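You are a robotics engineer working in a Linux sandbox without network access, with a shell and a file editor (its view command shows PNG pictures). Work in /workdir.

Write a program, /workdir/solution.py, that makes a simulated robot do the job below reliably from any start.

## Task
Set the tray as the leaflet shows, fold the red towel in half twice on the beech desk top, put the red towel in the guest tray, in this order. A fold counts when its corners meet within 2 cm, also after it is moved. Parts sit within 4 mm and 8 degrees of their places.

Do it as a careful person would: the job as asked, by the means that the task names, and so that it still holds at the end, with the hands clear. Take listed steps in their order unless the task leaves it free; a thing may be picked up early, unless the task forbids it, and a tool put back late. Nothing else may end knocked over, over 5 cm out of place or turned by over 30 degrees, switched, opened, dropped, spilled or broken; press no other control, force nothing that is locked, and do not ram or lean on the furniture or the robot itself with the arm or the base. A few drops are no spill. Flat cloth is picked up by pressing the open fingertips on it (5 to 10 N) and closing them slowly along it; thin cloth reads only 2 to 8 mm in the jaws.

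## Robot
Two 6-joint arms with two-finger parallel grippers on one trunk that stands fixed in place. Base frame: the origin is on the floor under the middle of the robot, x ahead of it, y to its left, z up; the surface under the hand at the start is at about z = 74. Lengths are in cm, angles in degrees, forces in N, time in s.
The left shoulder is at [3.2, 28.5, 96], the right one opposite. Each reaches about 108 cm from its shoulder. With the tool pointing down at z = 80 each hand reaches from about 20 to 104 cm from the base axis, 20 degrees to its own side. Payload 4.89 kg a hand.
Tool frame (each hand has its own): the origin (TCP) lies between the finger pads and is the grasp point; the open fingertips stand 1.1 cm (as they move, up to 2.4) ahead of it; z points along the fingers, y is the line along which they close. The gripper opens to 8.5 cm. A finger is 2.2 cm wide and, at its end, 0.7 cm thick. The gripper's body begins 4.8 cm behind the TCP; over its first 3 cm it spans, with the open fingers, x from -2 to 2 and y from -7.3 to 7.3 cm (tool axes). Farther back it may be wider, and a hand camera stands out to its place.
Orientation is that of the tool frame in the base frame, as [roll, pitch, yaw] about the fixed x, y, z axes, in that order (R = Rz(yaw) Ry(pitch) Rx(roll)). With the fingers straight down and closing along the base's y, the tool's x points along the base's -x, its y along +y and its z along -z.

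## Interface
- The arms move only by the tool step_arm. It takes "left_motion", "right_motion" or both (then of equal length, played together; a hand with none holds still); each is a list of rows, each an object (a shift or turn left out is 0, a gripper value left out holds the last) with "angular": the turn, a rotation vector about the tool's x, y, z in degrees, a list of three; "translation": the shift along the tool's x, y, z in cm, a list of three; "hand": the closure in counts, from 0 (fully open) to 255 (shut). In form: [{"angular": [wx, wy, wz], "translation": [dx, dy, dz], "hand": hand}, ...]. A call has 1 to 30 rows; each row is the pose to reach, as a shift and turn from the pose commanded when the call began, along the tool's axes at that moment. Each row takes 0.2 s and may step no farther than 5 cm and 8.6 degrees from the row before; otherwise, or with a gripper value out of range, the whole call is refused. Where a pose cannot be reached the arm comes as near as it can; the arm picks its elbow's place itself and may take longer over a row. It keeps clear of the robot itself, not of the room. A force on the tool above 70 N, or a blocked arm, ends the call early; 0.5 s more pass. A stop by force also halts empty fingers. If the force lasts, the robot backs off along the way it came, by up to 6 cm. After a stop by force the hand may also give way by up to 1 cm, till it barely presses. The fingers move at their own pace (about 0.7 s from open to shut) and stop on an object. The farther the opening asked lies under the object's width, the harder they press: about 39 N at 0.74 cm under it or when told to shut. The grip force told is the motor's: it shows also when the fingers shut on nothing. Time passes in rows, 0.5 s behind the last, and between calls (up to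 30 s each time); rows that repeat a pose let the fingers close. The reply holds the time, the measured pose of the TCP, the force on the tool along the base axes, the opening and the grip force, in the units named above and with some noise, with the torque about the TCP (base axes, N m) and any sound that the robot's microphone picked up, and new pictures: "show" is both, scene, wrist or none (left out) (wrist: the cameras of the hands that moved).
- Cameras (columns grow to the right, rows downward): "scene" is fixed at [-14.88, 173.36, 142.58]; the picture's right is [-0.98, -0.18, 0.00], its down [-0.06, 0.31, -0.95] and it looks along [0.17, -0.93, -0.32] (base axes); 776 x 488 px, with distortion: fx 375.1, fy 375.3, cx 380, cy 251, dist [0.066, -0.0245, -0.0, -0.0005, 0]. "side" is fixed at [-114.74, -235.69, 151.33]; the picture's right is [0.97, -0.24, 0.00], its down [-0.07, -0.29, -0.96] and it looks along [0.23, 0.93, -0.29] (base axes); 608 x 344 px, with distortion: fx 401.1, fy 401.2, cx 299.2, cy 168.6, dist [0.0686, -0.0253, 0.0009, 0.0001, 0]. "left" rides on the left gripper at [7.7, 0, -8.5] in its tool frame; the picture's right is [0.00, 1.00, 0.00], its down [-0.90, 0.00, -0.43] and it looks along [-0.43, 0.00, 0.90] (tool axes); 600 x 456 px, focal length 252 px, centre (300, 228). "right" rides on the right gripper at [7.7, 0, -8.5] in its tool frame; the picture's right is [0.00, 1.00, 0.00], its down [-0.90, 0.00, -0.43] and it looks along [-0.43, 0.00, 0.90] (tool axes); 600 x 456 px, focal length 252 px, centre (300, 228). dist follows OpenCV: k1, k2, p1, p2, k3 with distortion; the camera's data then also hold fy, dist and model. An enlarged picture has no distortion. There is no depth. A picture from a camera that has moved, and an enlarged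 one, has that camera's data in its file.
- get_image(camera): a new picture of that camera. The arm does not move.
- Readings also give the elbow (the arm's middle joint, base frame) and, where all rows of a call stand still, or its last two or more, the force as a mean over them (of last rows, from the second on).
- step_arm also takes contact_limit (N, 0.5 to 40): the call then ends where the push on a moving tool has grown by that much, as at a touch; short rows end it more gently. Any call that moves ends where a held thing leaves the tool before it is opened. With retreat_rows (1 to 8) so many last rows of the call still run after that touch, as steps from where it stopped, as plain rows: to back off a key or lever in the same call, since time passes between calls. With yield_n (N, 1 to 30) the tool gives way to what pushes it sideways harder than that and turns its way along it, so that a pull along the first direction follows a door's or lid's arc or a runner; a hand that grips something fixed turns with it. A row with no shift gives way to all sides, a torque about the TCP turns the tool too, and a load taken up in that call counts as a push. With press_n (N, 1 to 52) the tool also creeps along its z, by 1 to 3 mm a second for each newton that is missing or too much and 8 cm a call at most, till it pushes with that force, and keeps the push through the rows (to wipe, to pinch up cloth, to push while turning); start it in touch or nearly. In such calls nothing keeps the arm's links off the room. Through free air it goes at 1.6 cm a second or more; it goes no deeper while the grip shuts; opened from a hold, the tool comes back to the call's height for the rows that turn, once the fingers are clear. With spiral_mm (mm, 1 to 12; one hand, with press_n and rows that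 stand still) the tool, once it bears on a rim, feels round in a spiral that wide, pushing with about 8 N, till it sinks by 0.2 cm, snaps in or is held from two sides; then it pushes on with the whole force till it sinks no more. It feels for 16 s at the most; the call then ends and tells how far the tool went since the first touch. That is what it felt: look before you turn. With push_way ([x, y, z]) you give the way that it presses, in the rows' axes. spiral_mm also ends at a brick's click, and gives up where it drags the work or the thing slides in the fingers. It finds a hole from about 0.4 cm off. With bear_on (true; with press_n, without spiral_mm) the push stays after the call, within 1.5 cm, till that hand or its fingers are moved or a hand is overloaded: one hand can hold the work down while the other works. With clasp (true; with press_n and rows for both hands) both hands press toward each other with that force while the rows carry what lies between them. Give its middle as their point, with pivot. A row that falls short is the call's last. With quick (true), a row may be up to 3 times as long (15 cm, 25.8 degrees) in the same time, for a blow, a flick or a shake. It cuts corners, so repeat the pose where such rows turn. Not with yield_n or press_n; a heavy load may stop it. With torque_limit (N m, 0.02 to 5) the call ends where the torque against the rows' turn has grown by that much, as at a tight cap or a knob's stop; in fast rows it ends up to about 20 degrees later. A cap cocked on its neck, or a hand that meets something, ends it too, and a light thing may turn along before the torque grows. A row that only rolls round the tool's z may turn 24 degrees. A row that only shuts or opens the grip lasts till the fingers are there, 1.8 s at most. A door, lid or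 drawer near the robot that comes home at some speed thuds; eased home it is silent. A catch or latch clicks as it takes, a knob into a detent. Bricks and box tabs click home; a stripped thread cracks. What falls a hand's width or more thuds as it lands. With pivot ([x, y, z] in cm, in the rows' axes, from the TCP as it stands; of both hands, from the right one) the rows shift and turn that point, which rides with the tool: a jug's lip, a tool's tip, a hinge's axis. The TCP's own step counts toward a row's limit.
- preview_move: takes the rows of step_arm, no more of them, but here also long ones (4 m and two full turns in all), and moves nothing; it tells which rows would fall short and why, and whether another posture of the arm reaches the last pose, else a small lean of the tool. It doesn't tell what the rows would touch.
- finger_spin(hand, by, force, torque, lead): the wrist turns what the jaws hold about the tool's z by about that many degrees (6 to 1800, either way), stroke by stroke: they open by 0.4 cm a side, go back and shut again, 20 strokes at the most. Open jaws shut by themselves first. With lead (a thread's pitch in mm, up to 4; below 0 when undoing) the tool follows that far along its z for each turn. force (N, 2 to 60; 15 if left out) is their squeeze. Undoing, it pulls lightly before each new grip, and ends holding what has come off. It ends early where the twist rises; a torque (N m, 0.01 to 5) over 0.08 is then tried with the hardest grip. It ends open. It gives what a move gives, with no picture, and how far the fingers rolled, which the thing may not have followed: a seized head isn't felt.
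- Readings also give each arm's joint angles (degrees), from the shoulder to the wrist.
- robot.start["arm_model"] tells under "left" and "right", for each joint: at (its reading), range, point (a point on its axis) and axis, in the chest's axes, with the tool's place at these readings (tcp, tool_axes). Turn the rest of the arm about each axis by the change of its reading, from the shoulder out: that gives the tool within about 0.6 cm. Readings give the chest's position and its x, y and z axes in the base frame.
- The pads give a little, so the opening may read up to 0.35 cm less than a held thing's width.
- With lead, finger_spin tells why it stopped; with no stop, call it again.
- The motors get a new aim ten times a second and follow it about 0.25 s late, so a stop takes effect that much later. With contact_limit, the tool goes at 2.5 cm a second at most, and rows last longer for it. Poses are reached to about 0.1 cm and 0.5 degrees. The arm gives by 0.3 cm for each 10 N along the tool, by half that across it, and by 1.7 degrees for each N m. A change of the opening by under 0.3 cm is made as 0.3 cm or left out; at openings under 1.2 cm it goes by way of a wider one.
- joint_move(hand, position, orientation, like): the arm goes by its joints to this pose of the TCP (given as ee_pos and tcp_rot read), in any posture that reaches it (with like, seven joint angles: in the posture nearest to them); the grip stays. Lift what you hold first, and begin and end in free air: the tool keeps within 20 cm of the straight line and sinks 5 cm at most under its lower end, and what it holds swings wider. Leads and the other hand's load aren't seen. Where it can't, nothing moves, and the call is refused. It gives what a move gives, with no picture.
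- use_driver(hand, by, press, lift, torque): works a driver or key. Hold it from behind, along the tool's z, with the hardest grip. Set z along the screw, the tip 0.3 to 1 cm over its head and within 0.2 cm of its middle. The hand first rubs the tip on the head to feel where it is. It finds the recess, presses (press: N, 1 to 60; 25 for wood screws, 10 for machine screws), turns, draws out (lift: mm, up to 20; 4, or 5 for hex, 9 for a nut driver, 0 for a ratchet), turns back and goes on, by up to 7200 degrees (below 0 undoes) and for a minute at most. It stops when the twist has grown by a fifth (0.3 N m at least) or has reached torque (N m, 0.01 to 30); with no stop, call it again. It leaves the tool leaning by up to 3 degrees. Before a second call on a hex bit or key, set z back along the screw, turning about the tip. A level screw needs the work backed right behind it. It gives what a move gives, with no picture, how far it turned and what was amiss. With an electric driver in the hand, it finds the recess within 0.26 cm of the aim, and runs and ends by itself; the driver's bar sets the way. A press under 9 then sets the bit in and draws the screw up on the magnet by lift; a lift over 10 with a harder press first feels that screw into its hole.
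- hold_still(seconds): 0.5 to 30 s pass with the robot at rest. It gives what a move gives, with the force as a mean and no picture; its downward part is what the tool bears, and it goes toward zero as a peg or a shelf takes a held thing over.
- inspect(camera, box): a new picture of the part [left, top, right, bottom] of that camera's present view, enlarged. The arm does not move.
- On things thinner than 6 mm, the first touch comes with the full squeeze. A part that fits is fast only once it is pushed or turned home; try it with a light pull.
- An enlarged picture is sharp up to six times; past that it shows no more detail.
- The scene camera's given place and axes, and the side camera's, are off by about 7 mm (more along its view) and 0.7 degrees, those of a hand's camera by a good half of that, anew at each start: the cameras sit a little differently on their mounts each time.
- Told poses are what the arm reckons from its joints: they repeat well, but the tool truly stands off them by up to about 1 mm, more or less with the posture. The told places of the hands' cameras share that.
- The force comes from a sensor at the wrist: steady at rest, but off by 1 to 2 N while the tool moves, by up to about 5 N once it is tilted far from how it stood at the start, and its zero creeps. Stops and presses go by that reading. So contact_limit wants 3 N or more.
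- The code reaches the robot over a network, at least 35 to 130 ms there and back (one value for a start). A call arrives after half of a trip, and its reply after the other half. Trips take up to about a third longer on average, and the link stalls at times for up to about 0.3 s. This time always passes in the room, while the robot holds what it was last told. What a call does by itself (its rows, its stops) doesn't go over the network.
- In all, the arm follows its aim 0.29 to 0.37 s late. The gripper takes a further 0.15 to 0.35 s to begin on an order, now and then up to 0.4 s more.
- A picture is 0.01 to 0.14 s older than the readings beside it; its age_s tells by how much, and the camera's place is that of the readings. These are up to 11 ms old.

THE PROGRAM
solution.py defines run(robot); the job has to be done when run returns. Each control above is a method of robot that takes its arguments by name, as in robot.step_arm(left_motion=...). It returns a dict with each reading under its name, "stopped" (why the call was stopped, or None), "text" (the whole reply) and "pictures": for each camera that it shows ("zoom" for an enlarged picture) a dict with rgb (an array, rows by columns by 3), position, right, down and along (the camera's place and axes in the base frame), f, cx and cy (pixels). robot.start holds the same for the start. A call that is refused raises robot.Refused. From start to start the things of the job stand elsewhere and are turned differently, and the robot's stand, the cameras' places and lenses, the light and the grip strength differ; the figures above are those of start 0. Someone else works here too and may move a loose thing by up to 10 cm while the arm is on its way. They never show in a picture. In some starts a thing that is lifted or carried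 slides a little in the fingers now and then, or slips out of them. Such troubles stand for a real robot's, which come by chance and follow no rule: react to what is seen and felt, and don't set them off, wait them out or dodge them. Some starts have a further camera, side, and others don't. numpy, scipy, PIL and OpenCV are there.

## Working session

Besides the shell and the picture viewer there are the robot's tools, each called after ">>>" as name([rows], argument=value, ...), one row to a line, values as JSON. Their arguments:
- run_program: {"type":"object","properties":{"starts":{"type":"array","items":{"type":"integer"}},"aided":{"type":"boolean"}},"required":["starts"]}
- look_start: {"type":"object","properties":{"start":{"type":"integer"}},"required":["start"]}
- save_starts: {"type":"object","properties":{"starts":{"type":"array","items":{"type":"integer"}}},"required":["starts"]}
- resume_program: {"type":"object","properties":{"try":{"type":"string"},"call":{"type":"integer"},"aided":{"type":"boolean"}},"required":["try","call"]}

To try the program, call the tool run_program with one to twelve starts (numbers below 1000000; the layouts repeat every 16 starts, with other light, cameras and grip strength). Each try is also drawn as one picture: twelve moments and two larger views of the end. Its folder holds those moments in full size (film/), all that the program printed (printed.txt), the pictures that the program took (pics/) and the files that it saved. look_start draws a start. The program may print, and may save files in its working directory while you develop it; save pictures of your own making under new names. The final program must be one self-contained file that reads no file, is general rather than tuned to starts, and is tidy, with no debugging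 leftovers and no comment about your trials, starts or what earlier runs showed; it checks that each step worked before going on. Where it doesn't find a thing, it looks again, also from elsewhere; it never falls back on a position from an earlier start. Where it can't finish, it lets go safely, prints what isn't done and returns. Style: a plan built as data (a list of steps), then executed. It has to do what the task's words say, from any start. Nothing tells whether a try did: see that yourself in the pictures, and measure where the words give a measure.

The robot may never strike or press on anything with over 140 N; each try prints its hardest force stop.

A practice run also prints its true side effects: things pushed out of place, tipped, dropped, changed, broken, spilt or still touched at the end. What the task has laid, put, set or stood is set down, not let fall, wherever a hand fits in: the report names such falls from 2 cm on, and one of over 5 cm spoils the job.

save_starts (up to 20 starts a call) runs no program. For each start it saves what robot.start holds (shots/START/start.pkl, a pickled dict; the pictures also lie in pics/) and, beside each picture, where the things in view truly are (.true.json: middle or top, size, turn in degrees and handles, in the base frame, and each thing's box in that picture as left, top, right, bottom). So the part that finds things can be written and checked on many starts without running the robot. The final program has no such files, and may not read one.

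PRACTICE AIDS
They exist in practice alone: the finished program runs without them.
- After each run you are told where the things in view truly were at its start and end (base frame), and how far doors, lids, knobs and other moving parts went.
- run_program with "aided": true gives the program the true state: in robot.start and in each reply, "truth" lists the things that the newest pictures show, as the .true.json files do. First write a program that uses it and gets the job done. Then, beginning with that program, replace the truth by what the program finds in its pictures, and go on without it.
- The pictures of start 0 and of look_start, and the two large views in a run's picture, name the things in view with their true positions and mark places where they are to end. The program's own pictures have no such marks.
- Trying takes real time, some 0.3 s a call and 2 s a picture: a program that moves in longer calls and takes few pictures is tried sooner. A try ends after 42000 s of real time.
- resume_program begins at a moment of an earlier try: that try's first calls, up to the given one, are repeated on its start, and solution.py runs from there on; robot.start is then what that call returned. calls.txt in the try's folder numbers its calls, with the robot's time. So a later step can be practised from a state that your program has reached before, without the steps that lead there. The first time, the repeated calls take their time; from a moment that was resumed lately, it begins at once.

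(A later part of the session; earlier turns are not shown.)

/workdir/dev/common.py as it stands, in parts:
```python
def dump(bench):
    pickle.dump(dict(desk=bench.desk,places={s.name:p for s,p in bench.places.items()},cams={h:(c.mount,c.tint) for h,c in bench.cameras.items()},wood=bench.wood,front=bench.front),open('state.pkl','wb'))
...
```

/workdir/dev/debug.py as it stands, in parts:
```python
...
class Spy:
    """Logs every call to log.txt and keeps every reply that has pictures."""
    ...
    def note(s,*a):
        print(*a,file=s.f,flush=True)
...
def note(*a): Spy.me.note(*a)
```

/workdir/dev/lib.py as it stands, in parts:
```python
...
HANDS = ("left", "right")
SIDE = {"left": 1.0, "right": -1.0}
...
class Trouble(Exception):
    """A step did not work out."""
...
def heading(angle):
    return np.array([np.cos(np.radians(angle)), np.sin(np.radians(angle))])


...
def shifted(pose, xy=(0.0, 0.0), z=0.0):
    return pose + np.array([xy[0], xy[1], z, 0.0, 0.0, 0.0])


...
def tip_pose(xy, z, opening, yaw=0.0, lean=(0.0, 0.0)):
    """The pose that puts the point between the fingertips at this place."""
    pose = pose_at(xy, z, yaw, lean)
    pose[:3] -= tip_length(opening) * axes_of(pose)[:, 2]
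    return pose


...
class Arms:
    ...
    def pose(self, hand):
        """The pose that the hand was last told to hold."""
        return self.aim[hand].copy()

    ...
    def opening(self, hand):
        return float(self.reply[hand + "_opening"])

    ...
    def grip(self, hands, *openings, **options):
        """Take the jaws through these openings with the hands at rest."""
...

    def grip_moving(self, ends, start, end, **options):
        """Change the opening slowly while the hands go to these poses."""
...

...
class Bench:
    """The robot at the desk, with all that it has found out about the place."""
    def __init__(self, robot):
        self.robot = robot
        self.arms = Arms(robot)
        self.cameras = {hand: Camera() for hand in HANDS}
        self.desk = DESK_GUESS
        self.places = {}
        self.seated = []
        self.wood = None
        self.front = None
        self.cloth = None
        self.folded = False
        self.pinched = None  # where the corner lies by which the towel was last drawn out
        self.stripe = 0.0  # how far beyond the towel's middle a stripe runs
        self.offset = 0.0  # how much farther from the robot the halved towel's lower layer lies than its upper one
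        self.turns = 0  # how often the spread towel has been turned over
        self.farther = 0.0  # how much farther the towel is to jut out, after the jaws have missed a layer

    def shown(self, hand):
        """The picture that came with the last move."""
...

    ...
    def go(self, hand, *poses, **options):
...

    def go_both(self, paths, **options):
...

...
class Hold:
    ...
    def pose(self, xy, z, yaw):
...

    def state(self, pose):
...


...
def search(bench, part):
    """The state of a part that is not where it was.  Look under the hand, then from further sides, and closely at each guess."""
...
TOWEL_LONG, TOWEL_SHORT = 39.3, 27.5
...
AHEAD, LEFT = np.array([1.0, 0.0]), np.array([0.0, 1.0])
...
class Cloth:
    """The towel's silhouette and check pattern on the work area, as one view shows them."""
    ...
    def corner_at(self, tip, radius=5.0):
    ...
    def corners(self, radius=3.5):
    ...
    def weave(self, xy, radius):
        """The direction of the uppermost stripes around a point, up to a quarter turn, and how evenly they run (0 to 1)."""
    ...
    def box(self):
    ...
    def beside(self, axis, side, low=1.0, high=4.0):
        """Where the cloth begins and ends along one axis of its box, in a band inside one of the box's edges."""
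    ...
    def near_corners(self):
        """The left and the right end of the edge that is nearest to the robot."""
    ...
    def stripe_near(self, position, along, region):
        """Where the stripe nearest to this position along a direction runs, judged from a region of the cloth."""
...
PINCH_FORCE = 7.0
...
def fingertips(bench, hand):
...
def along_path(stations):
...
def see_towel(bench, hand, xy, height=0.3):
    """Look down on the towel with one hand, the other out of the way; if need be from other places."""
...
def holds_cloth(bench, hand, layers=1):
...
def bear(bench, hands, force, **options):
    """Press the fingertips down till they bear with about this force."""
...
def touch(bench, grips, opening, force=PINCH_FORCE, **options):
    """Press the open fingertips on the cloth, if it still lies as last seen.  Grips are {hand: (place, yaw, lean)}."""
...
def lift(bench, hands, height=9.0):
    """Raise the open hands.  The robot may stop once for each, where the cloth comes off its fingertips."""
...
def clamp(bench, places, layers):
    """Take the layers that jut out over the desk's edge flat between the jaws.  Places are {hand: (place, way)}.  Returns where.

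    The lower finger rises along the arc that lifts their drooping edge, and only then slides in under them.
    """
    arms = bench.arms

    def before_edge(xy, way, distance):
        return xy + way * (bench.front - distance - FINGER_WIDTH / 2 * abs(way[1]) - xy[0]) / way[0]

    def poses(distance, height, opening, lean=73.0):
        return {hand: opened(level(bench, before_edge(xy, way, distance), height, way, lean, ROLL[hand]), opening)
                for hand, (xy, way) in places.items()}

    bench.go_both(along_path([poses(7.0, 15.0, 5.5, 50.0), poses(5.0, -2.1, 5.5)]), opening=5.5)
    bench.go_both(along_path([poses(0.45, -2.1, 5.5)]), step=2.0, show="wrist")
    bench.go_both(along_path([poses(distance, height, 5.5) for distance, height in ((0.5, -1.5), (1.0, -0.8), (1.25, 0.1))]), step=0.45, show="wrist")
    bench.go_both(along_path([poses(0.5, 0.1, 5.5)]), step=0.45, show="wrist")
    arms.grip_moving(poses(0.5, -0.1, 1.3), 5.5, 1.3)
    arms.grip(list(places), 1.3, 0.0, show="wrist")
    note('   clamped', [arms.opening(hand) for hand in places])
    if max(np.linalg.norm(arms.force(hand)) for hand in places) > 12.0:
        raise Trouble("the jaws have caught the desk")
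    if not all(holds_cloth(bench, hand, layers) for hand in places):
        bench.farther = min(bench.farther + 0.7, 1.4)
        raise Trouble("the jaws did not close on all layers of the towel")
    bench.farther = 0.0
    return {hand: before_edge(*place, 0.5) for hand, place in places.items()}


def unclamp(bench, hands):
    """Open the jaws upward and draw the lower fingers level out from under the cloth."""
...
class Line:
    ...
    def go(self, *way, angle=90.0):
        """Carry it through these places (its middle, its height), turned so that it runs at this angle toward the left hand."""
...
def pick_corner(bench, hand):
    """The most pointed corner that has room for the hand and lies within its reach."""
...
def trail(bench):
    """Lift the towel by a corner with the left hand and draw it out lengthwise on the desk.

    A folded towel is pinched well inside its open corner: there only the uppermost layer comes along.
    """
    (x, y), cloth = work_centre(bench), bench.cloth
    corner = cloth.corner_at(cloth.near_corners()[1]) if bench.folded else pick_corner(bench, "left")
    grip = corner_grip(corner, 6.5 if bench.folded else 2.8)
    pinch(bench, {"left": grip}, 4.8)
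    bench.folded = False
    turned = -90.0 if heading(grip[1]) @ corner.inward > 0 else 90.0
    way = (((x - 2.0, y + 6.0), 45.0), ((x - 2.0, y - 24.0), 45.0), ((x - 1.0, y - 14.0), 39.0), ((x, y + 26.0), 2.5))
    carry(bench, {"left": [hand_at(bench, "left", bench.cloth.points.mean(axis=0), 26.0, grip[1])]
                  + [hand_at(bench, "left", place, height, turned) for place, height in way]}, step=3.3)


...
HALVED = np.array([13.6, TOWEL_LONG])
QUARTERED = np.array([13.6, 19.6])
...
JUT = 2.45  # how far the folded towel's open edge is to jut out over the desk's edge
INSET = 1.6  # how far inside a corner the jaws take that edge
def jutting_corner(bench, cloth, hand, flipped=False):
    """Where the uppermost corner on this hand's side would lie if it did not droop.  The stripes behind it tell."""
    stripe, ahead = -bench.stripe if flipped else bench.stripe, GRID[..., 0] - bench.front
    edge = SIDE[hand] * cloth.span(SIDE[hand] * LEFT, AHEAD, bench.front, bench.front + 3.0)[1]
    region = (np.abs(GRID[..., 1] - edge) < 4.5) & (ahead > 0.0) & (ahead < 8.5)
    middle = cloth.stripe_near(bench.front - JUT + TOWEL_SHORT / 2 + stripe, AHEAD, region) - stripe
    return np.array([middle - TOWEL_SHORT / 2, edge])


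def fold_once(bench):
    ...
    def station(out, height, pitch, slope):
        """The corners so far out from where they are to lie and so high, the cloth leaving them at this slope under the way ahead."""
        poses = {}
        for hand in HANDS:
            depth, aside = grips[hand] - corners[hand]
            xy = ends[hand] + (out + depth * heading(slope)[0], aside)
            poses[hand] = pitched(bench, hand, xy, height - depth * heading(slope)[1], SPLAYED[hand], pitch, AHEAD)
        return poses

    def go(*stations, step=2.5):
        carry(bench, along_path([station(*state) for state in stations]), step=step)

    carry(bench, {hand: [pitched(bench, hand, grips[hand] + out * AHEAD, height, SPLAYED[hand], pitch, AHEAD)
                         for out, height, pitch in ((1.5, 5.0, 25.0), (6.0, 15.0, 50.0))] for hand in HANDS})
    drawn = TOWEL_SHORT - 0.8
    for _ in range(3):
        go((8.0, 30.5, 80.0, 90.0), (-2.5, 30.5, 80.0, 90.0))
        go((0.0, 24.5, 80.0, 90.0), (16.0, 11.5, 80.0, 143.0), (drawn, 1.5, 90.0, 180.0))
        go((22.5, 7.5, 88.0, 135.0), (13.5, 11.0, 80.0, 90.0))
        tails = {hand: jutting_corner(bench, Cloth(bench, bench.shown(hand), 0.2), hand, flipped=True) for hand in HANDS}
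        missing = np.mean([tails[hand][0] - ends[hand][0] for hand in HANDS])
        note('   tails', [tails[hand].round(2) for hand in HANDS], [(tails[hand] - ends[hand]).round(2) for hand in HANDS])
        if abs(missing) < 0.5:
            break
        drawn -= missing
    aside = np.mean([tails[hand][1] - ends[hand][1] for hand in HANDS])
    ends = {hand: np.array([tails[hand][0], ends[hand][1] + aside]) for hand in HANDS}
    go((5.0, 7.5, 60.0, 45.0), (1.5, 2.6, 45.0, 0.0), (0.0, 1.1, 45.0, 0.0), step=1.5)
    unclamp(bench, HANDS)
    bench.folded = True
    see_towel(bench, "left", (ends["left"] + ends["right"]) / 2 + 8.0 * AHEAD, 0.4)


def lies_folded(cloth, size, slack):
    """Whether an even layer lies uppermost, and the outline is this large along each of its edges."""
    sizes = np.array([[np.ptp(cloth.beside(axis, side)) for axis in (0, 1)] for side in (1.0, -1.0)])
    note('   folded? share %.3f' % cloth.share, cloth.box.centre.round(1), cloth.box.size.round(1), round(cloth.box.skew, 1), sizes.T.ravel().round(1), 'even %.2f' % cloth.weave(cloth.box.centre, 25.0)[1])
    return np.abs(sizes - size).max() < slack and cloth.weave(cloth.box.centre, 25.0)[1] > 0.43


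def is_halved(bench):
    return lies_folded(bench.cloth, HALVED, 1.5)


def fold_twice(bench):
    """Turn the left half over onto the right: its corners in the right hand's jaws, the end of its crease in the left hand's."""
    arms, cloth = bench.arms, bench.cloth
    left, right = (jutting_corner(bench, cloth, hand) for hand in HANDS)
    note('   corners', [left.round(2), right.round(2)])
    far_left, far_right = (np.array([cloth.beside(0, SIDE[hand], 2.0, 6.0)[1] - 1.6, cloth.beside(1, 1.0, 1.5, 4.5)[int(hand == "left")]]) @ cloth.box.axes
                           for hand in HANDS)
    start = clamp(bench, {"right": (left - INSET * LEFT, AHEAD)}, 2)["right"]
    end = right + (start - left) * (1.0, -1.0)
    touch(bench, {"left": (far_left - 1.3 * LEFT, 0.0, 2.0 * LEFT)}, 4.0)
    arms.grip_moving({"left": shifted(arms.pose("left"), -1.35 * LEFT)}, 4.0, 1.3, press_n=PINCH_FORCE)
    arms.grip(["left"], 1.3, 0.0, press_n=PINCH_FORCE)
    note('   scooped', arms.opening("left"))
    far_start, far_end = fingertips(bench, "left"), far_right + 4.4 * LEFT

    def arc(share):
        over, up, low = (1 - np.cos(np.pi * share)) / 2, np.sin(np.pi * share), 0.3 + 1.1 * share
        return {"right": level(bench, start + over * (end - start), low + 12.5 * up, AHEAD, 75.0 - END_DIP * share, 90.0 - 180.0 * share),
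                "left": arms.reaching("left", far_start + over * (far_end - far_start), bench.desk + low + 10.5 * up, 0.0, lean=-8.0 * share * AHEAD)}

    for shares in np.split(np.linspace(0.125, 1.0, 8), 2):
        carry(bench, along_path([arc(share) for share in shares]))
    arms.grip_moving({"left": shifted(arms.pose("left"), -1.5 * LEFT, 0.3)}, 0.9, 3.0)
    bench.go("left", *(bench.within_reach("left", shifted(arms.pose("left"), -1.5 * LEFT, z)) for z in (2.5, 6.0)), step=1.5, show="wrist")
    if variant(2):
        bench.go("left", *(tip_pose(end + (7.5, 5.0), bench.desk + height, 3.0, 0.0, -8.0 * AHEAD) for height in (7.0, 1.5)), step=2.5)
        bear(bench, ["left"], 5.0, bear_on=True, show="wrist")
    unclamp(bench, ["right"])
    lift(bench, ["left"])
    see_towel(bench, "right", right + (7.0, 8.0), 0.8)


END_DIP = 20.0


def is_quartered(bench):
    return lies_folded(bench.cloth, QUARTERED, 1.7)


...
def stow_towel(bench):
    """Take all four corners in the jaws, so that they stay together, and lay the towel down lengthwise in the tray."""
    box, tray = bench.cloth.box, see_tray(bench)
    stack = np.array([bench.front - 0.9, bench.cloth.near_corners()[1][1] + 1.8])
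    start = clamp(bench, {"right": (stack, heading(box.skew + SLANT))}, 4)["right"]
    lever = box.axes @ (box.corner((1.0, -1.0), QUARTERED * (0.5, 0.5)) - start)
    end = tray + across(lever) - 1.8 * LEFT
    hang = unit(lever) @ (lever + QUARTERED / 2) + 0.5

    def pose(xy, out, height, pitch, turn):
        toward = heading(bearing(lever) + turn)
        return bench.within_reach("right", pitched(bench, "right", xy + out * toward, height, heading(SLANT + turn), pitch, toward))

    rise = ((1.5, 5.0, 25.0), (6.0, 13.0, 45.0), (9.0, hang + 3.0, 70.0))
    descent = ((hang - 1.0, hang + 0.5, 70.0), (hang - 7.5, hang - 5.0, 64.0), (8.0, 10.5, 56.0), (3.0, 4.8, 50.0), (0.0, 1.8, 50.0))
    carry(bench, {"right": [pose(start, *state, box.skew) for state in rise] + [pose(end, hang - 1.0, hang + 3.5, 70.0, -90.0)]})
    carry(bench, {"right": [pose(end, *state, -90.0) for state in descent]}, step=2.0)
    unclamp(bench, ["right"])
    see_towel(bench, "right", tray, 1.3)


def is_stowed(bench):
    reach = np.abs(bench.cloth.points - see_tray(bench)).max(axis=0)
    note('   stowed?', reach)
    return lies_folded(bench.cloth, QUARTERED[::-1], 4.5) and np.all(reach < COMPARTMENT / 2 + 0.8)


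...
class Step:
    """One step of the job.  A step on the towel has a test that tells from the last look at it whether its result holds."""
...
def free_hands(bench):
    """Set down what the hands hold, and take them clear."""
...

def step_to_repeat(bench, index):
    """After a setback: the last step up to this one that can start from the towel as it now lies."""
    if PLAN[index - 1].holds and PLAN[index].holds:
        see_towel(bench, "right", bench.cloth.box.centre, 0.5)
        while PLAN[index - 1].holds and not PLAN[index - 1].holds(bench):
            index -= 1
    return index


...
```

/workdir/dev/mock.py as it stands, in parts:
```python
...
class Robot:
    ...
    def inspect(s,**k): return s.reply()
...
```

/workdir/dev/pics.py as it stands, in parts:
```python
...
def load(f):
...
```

View /workdir/view/a.png

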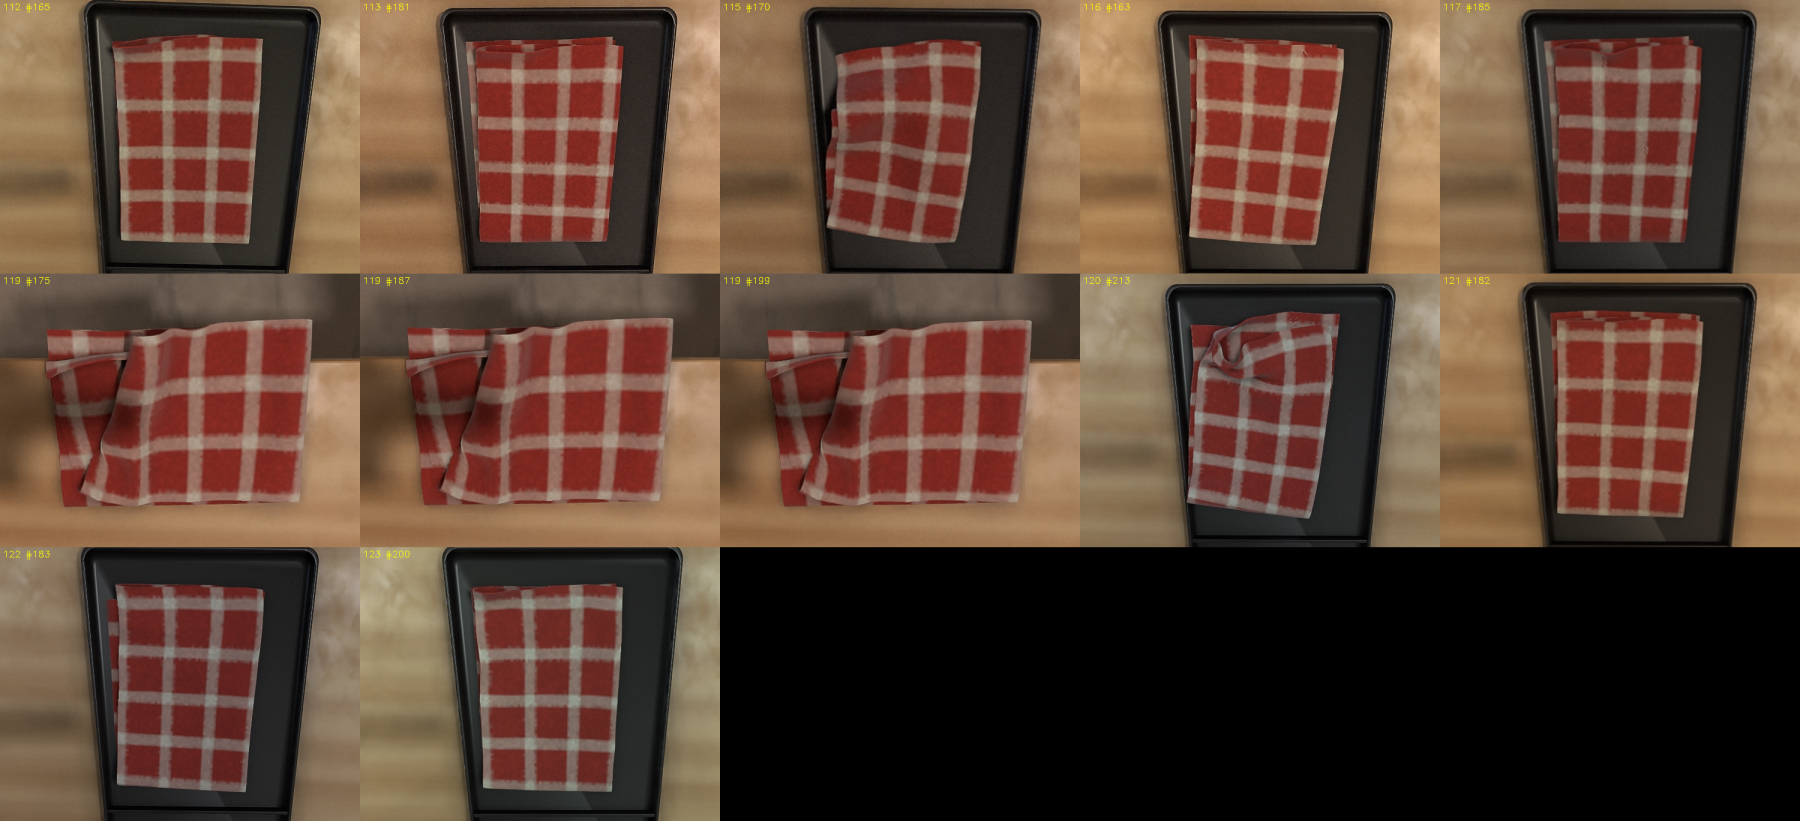

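```bash
cd /workdir && grep -n "2.0 \* LEFT\|scoop" -r dev/old/*/g_towel.py dev/old/*.py 2>/dev/null | cut -c1-260; grep -h "press_n=7.0" runs/058_start1{12,13,15,16,17,20,21,22,23}/log.txt | grep -v "| r" | grep "l4 \|l7 " | awk '{print $7,$8,$9,$10,$11,$12,$13,$14,$15,$16}' | grep "^.6[67]" | head -30; python - <<'E'
import pickle,glob
print([round(pickle.load(open(d+'/state.pkl','rb'))['desk'],2) for d in sorted(glob.glob('/workdir/runs/058_start*'))])
E
```

```text
[66.45, 29.17, 76.46] [178.4, 0.1, -180.0] F[-1.6, 0.4, 7.3] o4.07
[66.44, 28.0, 76.63] [178.1, 0.2, 179.9] F[-0.8, 2.6, 7.4] o1.29
[66.59, 29.16, 76.59] [178.0, 0.0, -179.9] F[0.2, 0.4, 1.7] o4.01
[66.59, 29.13, 76.51] [178.2, 0.1, -179.9] F[-1.3, 0.8, 7.6] o4.05
[66.61, 27.87, 76.64] [178.1, 0.1, 179.9] F[0.3, 2.6, 7.5] o1.41
[66.19, 28.92, 76.49] [178.4, 0.1, 180.0] F[-1.6, -0.5, 10.5] o4.08
[66.25, 27.68, 76.66] [178.1, 0.3, 179.9] F[-1.7, 3.2, 8.9] o1.20
[66.63, 29.42, 76.48] [178.6, 0.3, 179.7] F[-3.6, -0.6, 9.0] o4.03
[66.61, 28.19, 76.66] [178.0, 0.2, -180.0] F[-1.1, 2.0, 7.4] o1.36
[66.77, 29.08, 76.47] [178.3, -0.1, 179.9] F[-1.8, -0.3, 8.1] o4.08
[66.83, 27.94, 76.65] [177.8, 0.0, 180.0] F[-1.2, 2.3, 9.7] o1.36
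[67.31, 22.96, 76.29] [-179.9, 0.0, 122.9] F[-0.9, 0.2, 6.5] o4.84
[67.34, 22.93, 76.58] [179.9, 0.3, 122.8] F[0.4, -0.8, 6.4] o0.25
[66.37, 28.88, 76.47] [178.3, 0.0, -179.8] F[-1.6, -0.5, 6.9] o4.09
[66.45, 27.7, 76.63] [178.1, 0.3, -180.0] F[-0.1, 1.3, 6.6] o1.12
[66.66, 28.82, 76.49] [178.2, 0.0, -180.0] F[-1.4, -1.5, 7.1] o4.03
[66.67, 27.61, 76.64] [178.1, 0.1, -180.0] F[0.6, 0.8, 7.3] o1.32
[66.61, 28.64, 76.45] [178.5, 0.0, -179.8] F[-2.1, -0.6, 9.1] o4.03
[66.63, 27.39, 76.61] [178.0, 0.4, -179.9] F[-1.1, 2.0, 6.4] o1.15
[67.28, 18.46, 76.3] [-179.7, 0.1, -154.0] F[-0.5, -0.3, 7.0] o4.89
[67.33, 18.44, 76.65] [-179.8, 0.2, -154.1] F[1.1, 1.2, 7.1] o0.59
[np.float64(73.99), np.float64(73.96), np.float64(73.98), np.float64(73.98), np.float64(73.92), np.float64(73.96), np.float64(73.97), np.float64(73.99), np.float64(74.07), np.float64(73.92), np.float64(73.97), np.float64(74.06)]
```

```bash
cd /workdir && cp -r src dev/old/src_ctx11 && python - <<'E'
import re
p='src/g_towel.py'; s=open(p).read()
def rep(a,b,n=1):
    global s
    assert s.count(a)==n,(s.count(a),a)
    s=s.replace(a,b)
rep('''    bench.go_both(along_path([poses(0.5, 0.1, 5.5)]), step=0.45, show="wrist")
    arms.grip_moving(poses(0.5, -0.1, 1.3), 5.5, 1.3)
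    arms.grip(list(places), 1.3, 0.0, show="wrist")
''','''    slot = 1.6 if layers == 1 else 5.5  # a single layer would rear up before a finger that is pushed under it
    arms.grip_moving(poses(1.25, 0.0, slot), 5.5, slot, show="wrist")
    bench.go_both(along_path([poses(0.5, 0.0, slot)]), step=0.45, show="wrist")
    arms.grip_moving(poses(0.5, -0.1, 1.3), slot, 1.3)
    arms.grip(list(places), 1.3, 0.0, show="wrist")
''')
rep('''    corner = cloth.corner_at(cloth.near_corners()[1]) if bench.folded else pick_corner(bench, "left")
''','''    corner = cloth.corner_at(cloth.points[np.argmin(cloth.points.sum(axis=1))]) if bench.folded else pick_corner(bench, "left")
''')
rep('''    middle = cloth.stripe_near(bench.front - JUT + TOWEL_SHORT / 2 + stripe, AHEAD, region) - stripe
''','''    middle = cloth.stripe_near(bench.front - JUT - 0.7 + TOWEL_SHORT / 2 + stripe, AHEAD, region) - stripe
''')
rep('''        for hand in HANDS:
            depth, aside = grips[hand] - corners[hand]
            xy = ends[hand] + (out + depth * heading(slope)[0], aside)
''','''        for hand, far in zip(HANDS, np.broadcast_to(out, 2)):
            depth, aside = grips[hand] - corners[hand]
            xy = ends[hand] + (far + depth * heading(slope)[0], aside)
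''')
a=s.index("    drawn = TOWEL_SHORT - 0.8\n"); b=s.index("    aside = np.mean([tails[hand][1]")
s=s[:a]+'''    drawn, missing = np.full(2, TOWEL_SHORT - 0.3), np.full(2, 0.8)
    for _ in range(6):
        if missing.max() > 0.6:
            drawn = np.full(2, drawn.min() - missing.max())
            go((8.0, 30.5, 80.0, 90.0), (-2.5, 30.5, 80.0, 90.0))
            go((0.0, 24.5, 80.0, 90.0), (16.0, 11.5, 80.0, 143.0), (drawn, 1.5, 90.0, 180.0))
        else:
            drawn = drawn - np.minimum(missing, 0.0)
            go((22.5, 7.5, 88.0, 135.0), (drawn, 1.5, 90.0, 180.0))
        go((22.5, 7.5, 88.0, 135.0), (13.5, 11.0, 80.0, 90.0))
        tails = {hand: jutting_corner(bench, Cloth(bench, bench.shown(hand), 0.2), hand, flipped=True) for hand in HANDS}
        missing = np.array([tails[hand][0] - ends[hand][0] for hand in HANDS])
        note('   tails', drawn.round(1), [(tails[hand] - ends[hand]).round(2) for hand in HANDS])
        if np.abs(missing).max() <= 0.6:
            break
    else:
        raise Trouble("the lower corners do not come to lie at the desk's edge")
'''+s[b:]
rep('''def fold_twice(bench):
''','''def scoop(bench, corner):
    """Gather the left end of the crease in the left hand.  Its outer finger runs on the desk, so that it takes both layers."""
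    arms, (lean, inset) = bench.arms, ((2.0, 1.6), (3.5, 1.6), (2.5, 1.1))[variant(3)]
    place = corner - inset * AHEAD
    for lean in (lean, 4.5, 6.0):
        touch(bench, {"left": (place - 1.3 * LEFT, 0.0, -lean * LEFT)}, 4.0)
        arms.grip_moving({"left": shifted(arms.pose("left"), -1.35 * LEFT)}, 4.0, 1.3, press_n=PINCH_FORCE)
        arms.grip(["left"], 1.3, 0.0, press_n=PINCH_FORCE)
        note('   scooped', arms.opening("left"))
        if holds_cloth(bench, "left", 4):
            return inset
        arms.grip_moving({"left": shifted(arms.pose("left"), 1.35 * LEFT)}, 0.9, 4.0, press_n=PINCH_FORCE)
        lift(bench, ["left"], 4.0)
    raise Trouble("the left hand does not get both layers")


def fold_twice(bench):
''')
a=s.index("    far_left, far_right = (np.array([cloth.beside(0, SIDE[hand], 2.0, 6.0)[1] - 1.6"); b=s.index("    def arc(share):")
s=s[:a]+'''    far_left, far_right = (np.array([cloth.beside(0, SIDE[hand], 2.0, 6.0)[1], cloth.beside(1, 1.0, 1.5, 4.5)[int(hand == "left")]]) @ cloth.box.axes
                           for hand in HANDS)
    start = clamp(bench, {"right": (left - INSET * LEFT, AHEAD)}, 2)["right"]
    end = right + (start - left) * (1.0, -1.0) + 0.6 * AHEAD
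    inset = scoop(bench, far_left)
    far_start, far_end = fingertips(bench, "left"), far_right + (0.4 - inset, 4.4)

'''+s[b:]
rep("75.0 - END_DIP * share","75.0 - 20.0 * share")
rep('''END_DIP = 20.0


''','')
rep('''    if variant(2):
        bench.go("left", *(tip_pose(end + (7.5, 5.0), bench.desk + height, 3.0, 0.0, -8.0 * AHEAD) for height in (7.0, 1.5)), step=2.5)
        bear(bench, ["left"], 5.0, bear_on=True, show="wrist")
    unclamp(bench, ["right"])
    lift(bench, ["left"])
''','''    unclamp(bench, ["right"])
''')
rep("(3.0, 4.8, 50.0), (0.0, 1.8, 50.0))","(3.0, 5.0, 50.0), (0.0, 2.1, 50.0))")
rep('''    return np.abs(sizes - size).max() < slack and cloth.weave(cloth.box.centre, 25.0)[1] > 0.43
''','''    return np.abs(sizes - size).max() < slack and cloth.weave(cloth.box.centre, 25.0)[1] > 0.54
''')
rep("lies_folded(bench.cloth, HALVED, 1.5)","lies_folded(bench.cloth, HALVED, 1.2)")
rep("lies_folded(bench.cloth, QUARTERED, 1.7)","lies_folded(bench.cloth, QUARTERED, 1.3)")
rep("lies_folded(bench.cloth, QUARTERED[::-1], 4.5)","lies_folded(bench.cloth, QUARTERED[::-1] + (0.3, 1.0), 1.2)")
open(p,'w').write(s)

p='src/h_plan.py'; s=open(p).read()
a=s.index("def step_to_repeat"); 
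s=s[:a]+'''def step_to_repeat(bench, index, afresh):
    """After a setback: the last step up to this one that can start from the towel as it now lies, or else its first."""
    if PLAN[index - 1].holds and PLAN[index].holds:
        see_towel(bench, "right", bench.cloth.box.centre, 0.5)
        while PLAN[index - 1].holds and (afresh or not PLAN[index - 1].holds(bench)):
            index -= 1
    return index


def run(robot):
    bench, index, setbacks, shaken = Bench(robot), 0, [], False
    while index < len(PLAN) and len(setbacks) <= SETBACKS:
        try:
            if shaken:
                free_hands(bench)
                index, shaken = step_to_repeat(bench, index, setbacks.count(index) % 2 == 0), False
            step = PLAN[index]
            note('STEP', step.name)
            step.action(bench)
            if step.holds and not step.holds(bench):
                raise Trouble("the towel does not lie as it should")
            dump(bench)
            index += 1
        except (Trouble, robot.Refused) as trouble:
            print(f"setback in '{PLAN[index].name}': {trouble}")
            note('SETBACK', trouble)
            setbacks, shaken = setbacks + [index], True
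    if index < len(PLAN):
        print("not done:", "; ".join(step.name for step in PLAN[index:]))
        free_hands(bench)
'''
open(p,'w').write(s)
p='src/d_bench.py'; s=open(p).read()
rep('''        self.offset = 0.0  # how much farther from the robot the halved towel's lower layer lies than its upper one
''','')
open(p,'w').write(s)
E
cat > build.py <<'E'
"""usage: build.py [experiment file]: joins src/*.py (plus dev/debug.py and the experiment) into solution.py; without one, the dev hooks are stripped"""
import sys,glob,re
code=''.join(open(f).read() for f in sorted(glob.glob('/workdir/src/*.py')))
open('/workdir/dev/lib.py','w').write(code)
if len(sys.argv)>1:
    code+='\n\n'+open('/workdir/dev/debug.py').read()+'\n\n'+open('/workdir/dev/common.py').read()+'\n\n'+open(sys.argv[1]).read()
else:
    code=re.sub(r'(?m)^ *(note|snapshot|dump)\(.*\)\n','',code).replace(', show="wrist" )',')')
    assert not re.search(r'\b(note|snapshot|dump|variant)\(',code)
compile(code,'solution.py','exec')
open('/workdir/solution.py','w').write(code)
E
cat > dev/e_all.py <<'E'
SETBACKS=4
_run=run
_spread=spread_towel
class Enough(Exception): pass
def spread_once(bench):
    bench.nspread=getattr(bench,'nspread',0)+1
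    if bench.nspread>3: raise Enough()
    _spread(bench)
PLAN=[Step(s.name,spread_once,s.holds) if s.action is _spread else s for s in PLAN]
def scene_zoom(bench,xyz,half=22.0):
    try:
        p=Spy.me.start['pictures']['scene']; A=np.array([p['right'],p['down'],p['along']]); l=A@(np.array(xyz)-p['position'])
        c=np.array([p['cx'],p['cy']])+p['f']*l[:2]/l[2]; h=np.array([1.4,1.0])*half*p['f']/l[2]
        bench.robot.inspect(camera='scene',box=[int(x) for x in (*(c-h),*(c+h))])
    except Exception as e: note('zoom',repr(e))
_carry=carry
def carry(bench,paths,**k):
    _carry(bench,paths,**k)
    if bench.folded:
        p=bench.arms.pose('right'); scene_zoom(bench,(p[0],p[1],(p[2]+bench.desk)/2),max(16.0,(p[2]-bench.desk)/2+8))
_turn=turn_over
def turn_over(bench):
    bench.nturn=getattr(bench,'nturn',0)+1
    if bench.nturn>8: raise Enough()
    _turn(bench)
def run(robot):
    try: _run(Spy(robot))
    except Enough: print('stopped instead of spreading again')
def variant(n,k=0):
    v=(int(abs(Spy.me.start['left_ee_pos'][0]*100+Spy.me.start['right_ee_pos'][1]*100))//(7**k))%n
    note('   variant',k,v); return v
E
python build.py dev/e_all.py && python dev/mock.py 57.3 -45 1 && python dev/mock.py 62.3 -30.5 2
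```

```text
spread the towel out True 78
smooth its corners True 119
fold it in half True 166
fold it in half again True 208
  joint right (np.float64(1.9), 3, [50.9, -9.6, 75.1]) 98 quart
  joint right (np.float64(4.6), 3, [52.4, -9.0, 75.1]) 99 quart
  !! right [58.8 -0.1 98.1] 141 [47. -3.] 33.9 stage quart
  !! right [ 59.2   0.4 100.4] 143 [44. -6.] 31.3 stage quart
lay it in the tray False 242
[-1.  1.] [-0.47  0.47 -0.74]
[-1. -1.] [-0.47 -0.47 -0.74]
[ 1. -1.] [ 0.47 -0.47 -0.74]
[1. 1.] [ 0.47  0.47 -0.74]
spread the towel out True 78
smooth its corners True 119
fold it in half True 166
fold it in half again True 208
  !! right [63.6 -0.3 97.3] 141 [47. -2.] 31.3 stage quart
  !! right [64.   0.3 99.7] 143 [45. -5.] 28.9 stage quart
lay it in the tray True 241
[-1.  1.] [-0.47  0.47 -0.74]
[-1. -1.] [-0.44 -0.43 -0.79]
[ 1. -1.] [ 0.47 -0.47 -0.74]
[1. 1.] [ 0.47  0.47 -0.74]
```

```bash
cd /workdir && cat >> dev/e_all.py <<'E'
def forced(test,k,v):
    def holds(bench):
        ok=test(bench)
        if ok and not getattr(bench,'forced',0) and variant(k,1)==v: bench.forced=1; note('   FORCED'); return False
        return ok
    return holds
PLAN=[Step(s.name,s.action,forced(s.holds,3,0)) if s.holds is is_stowed else s for s in PLAN]
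E
python build.py dev/e_all.py
```

```text
(no output)
```

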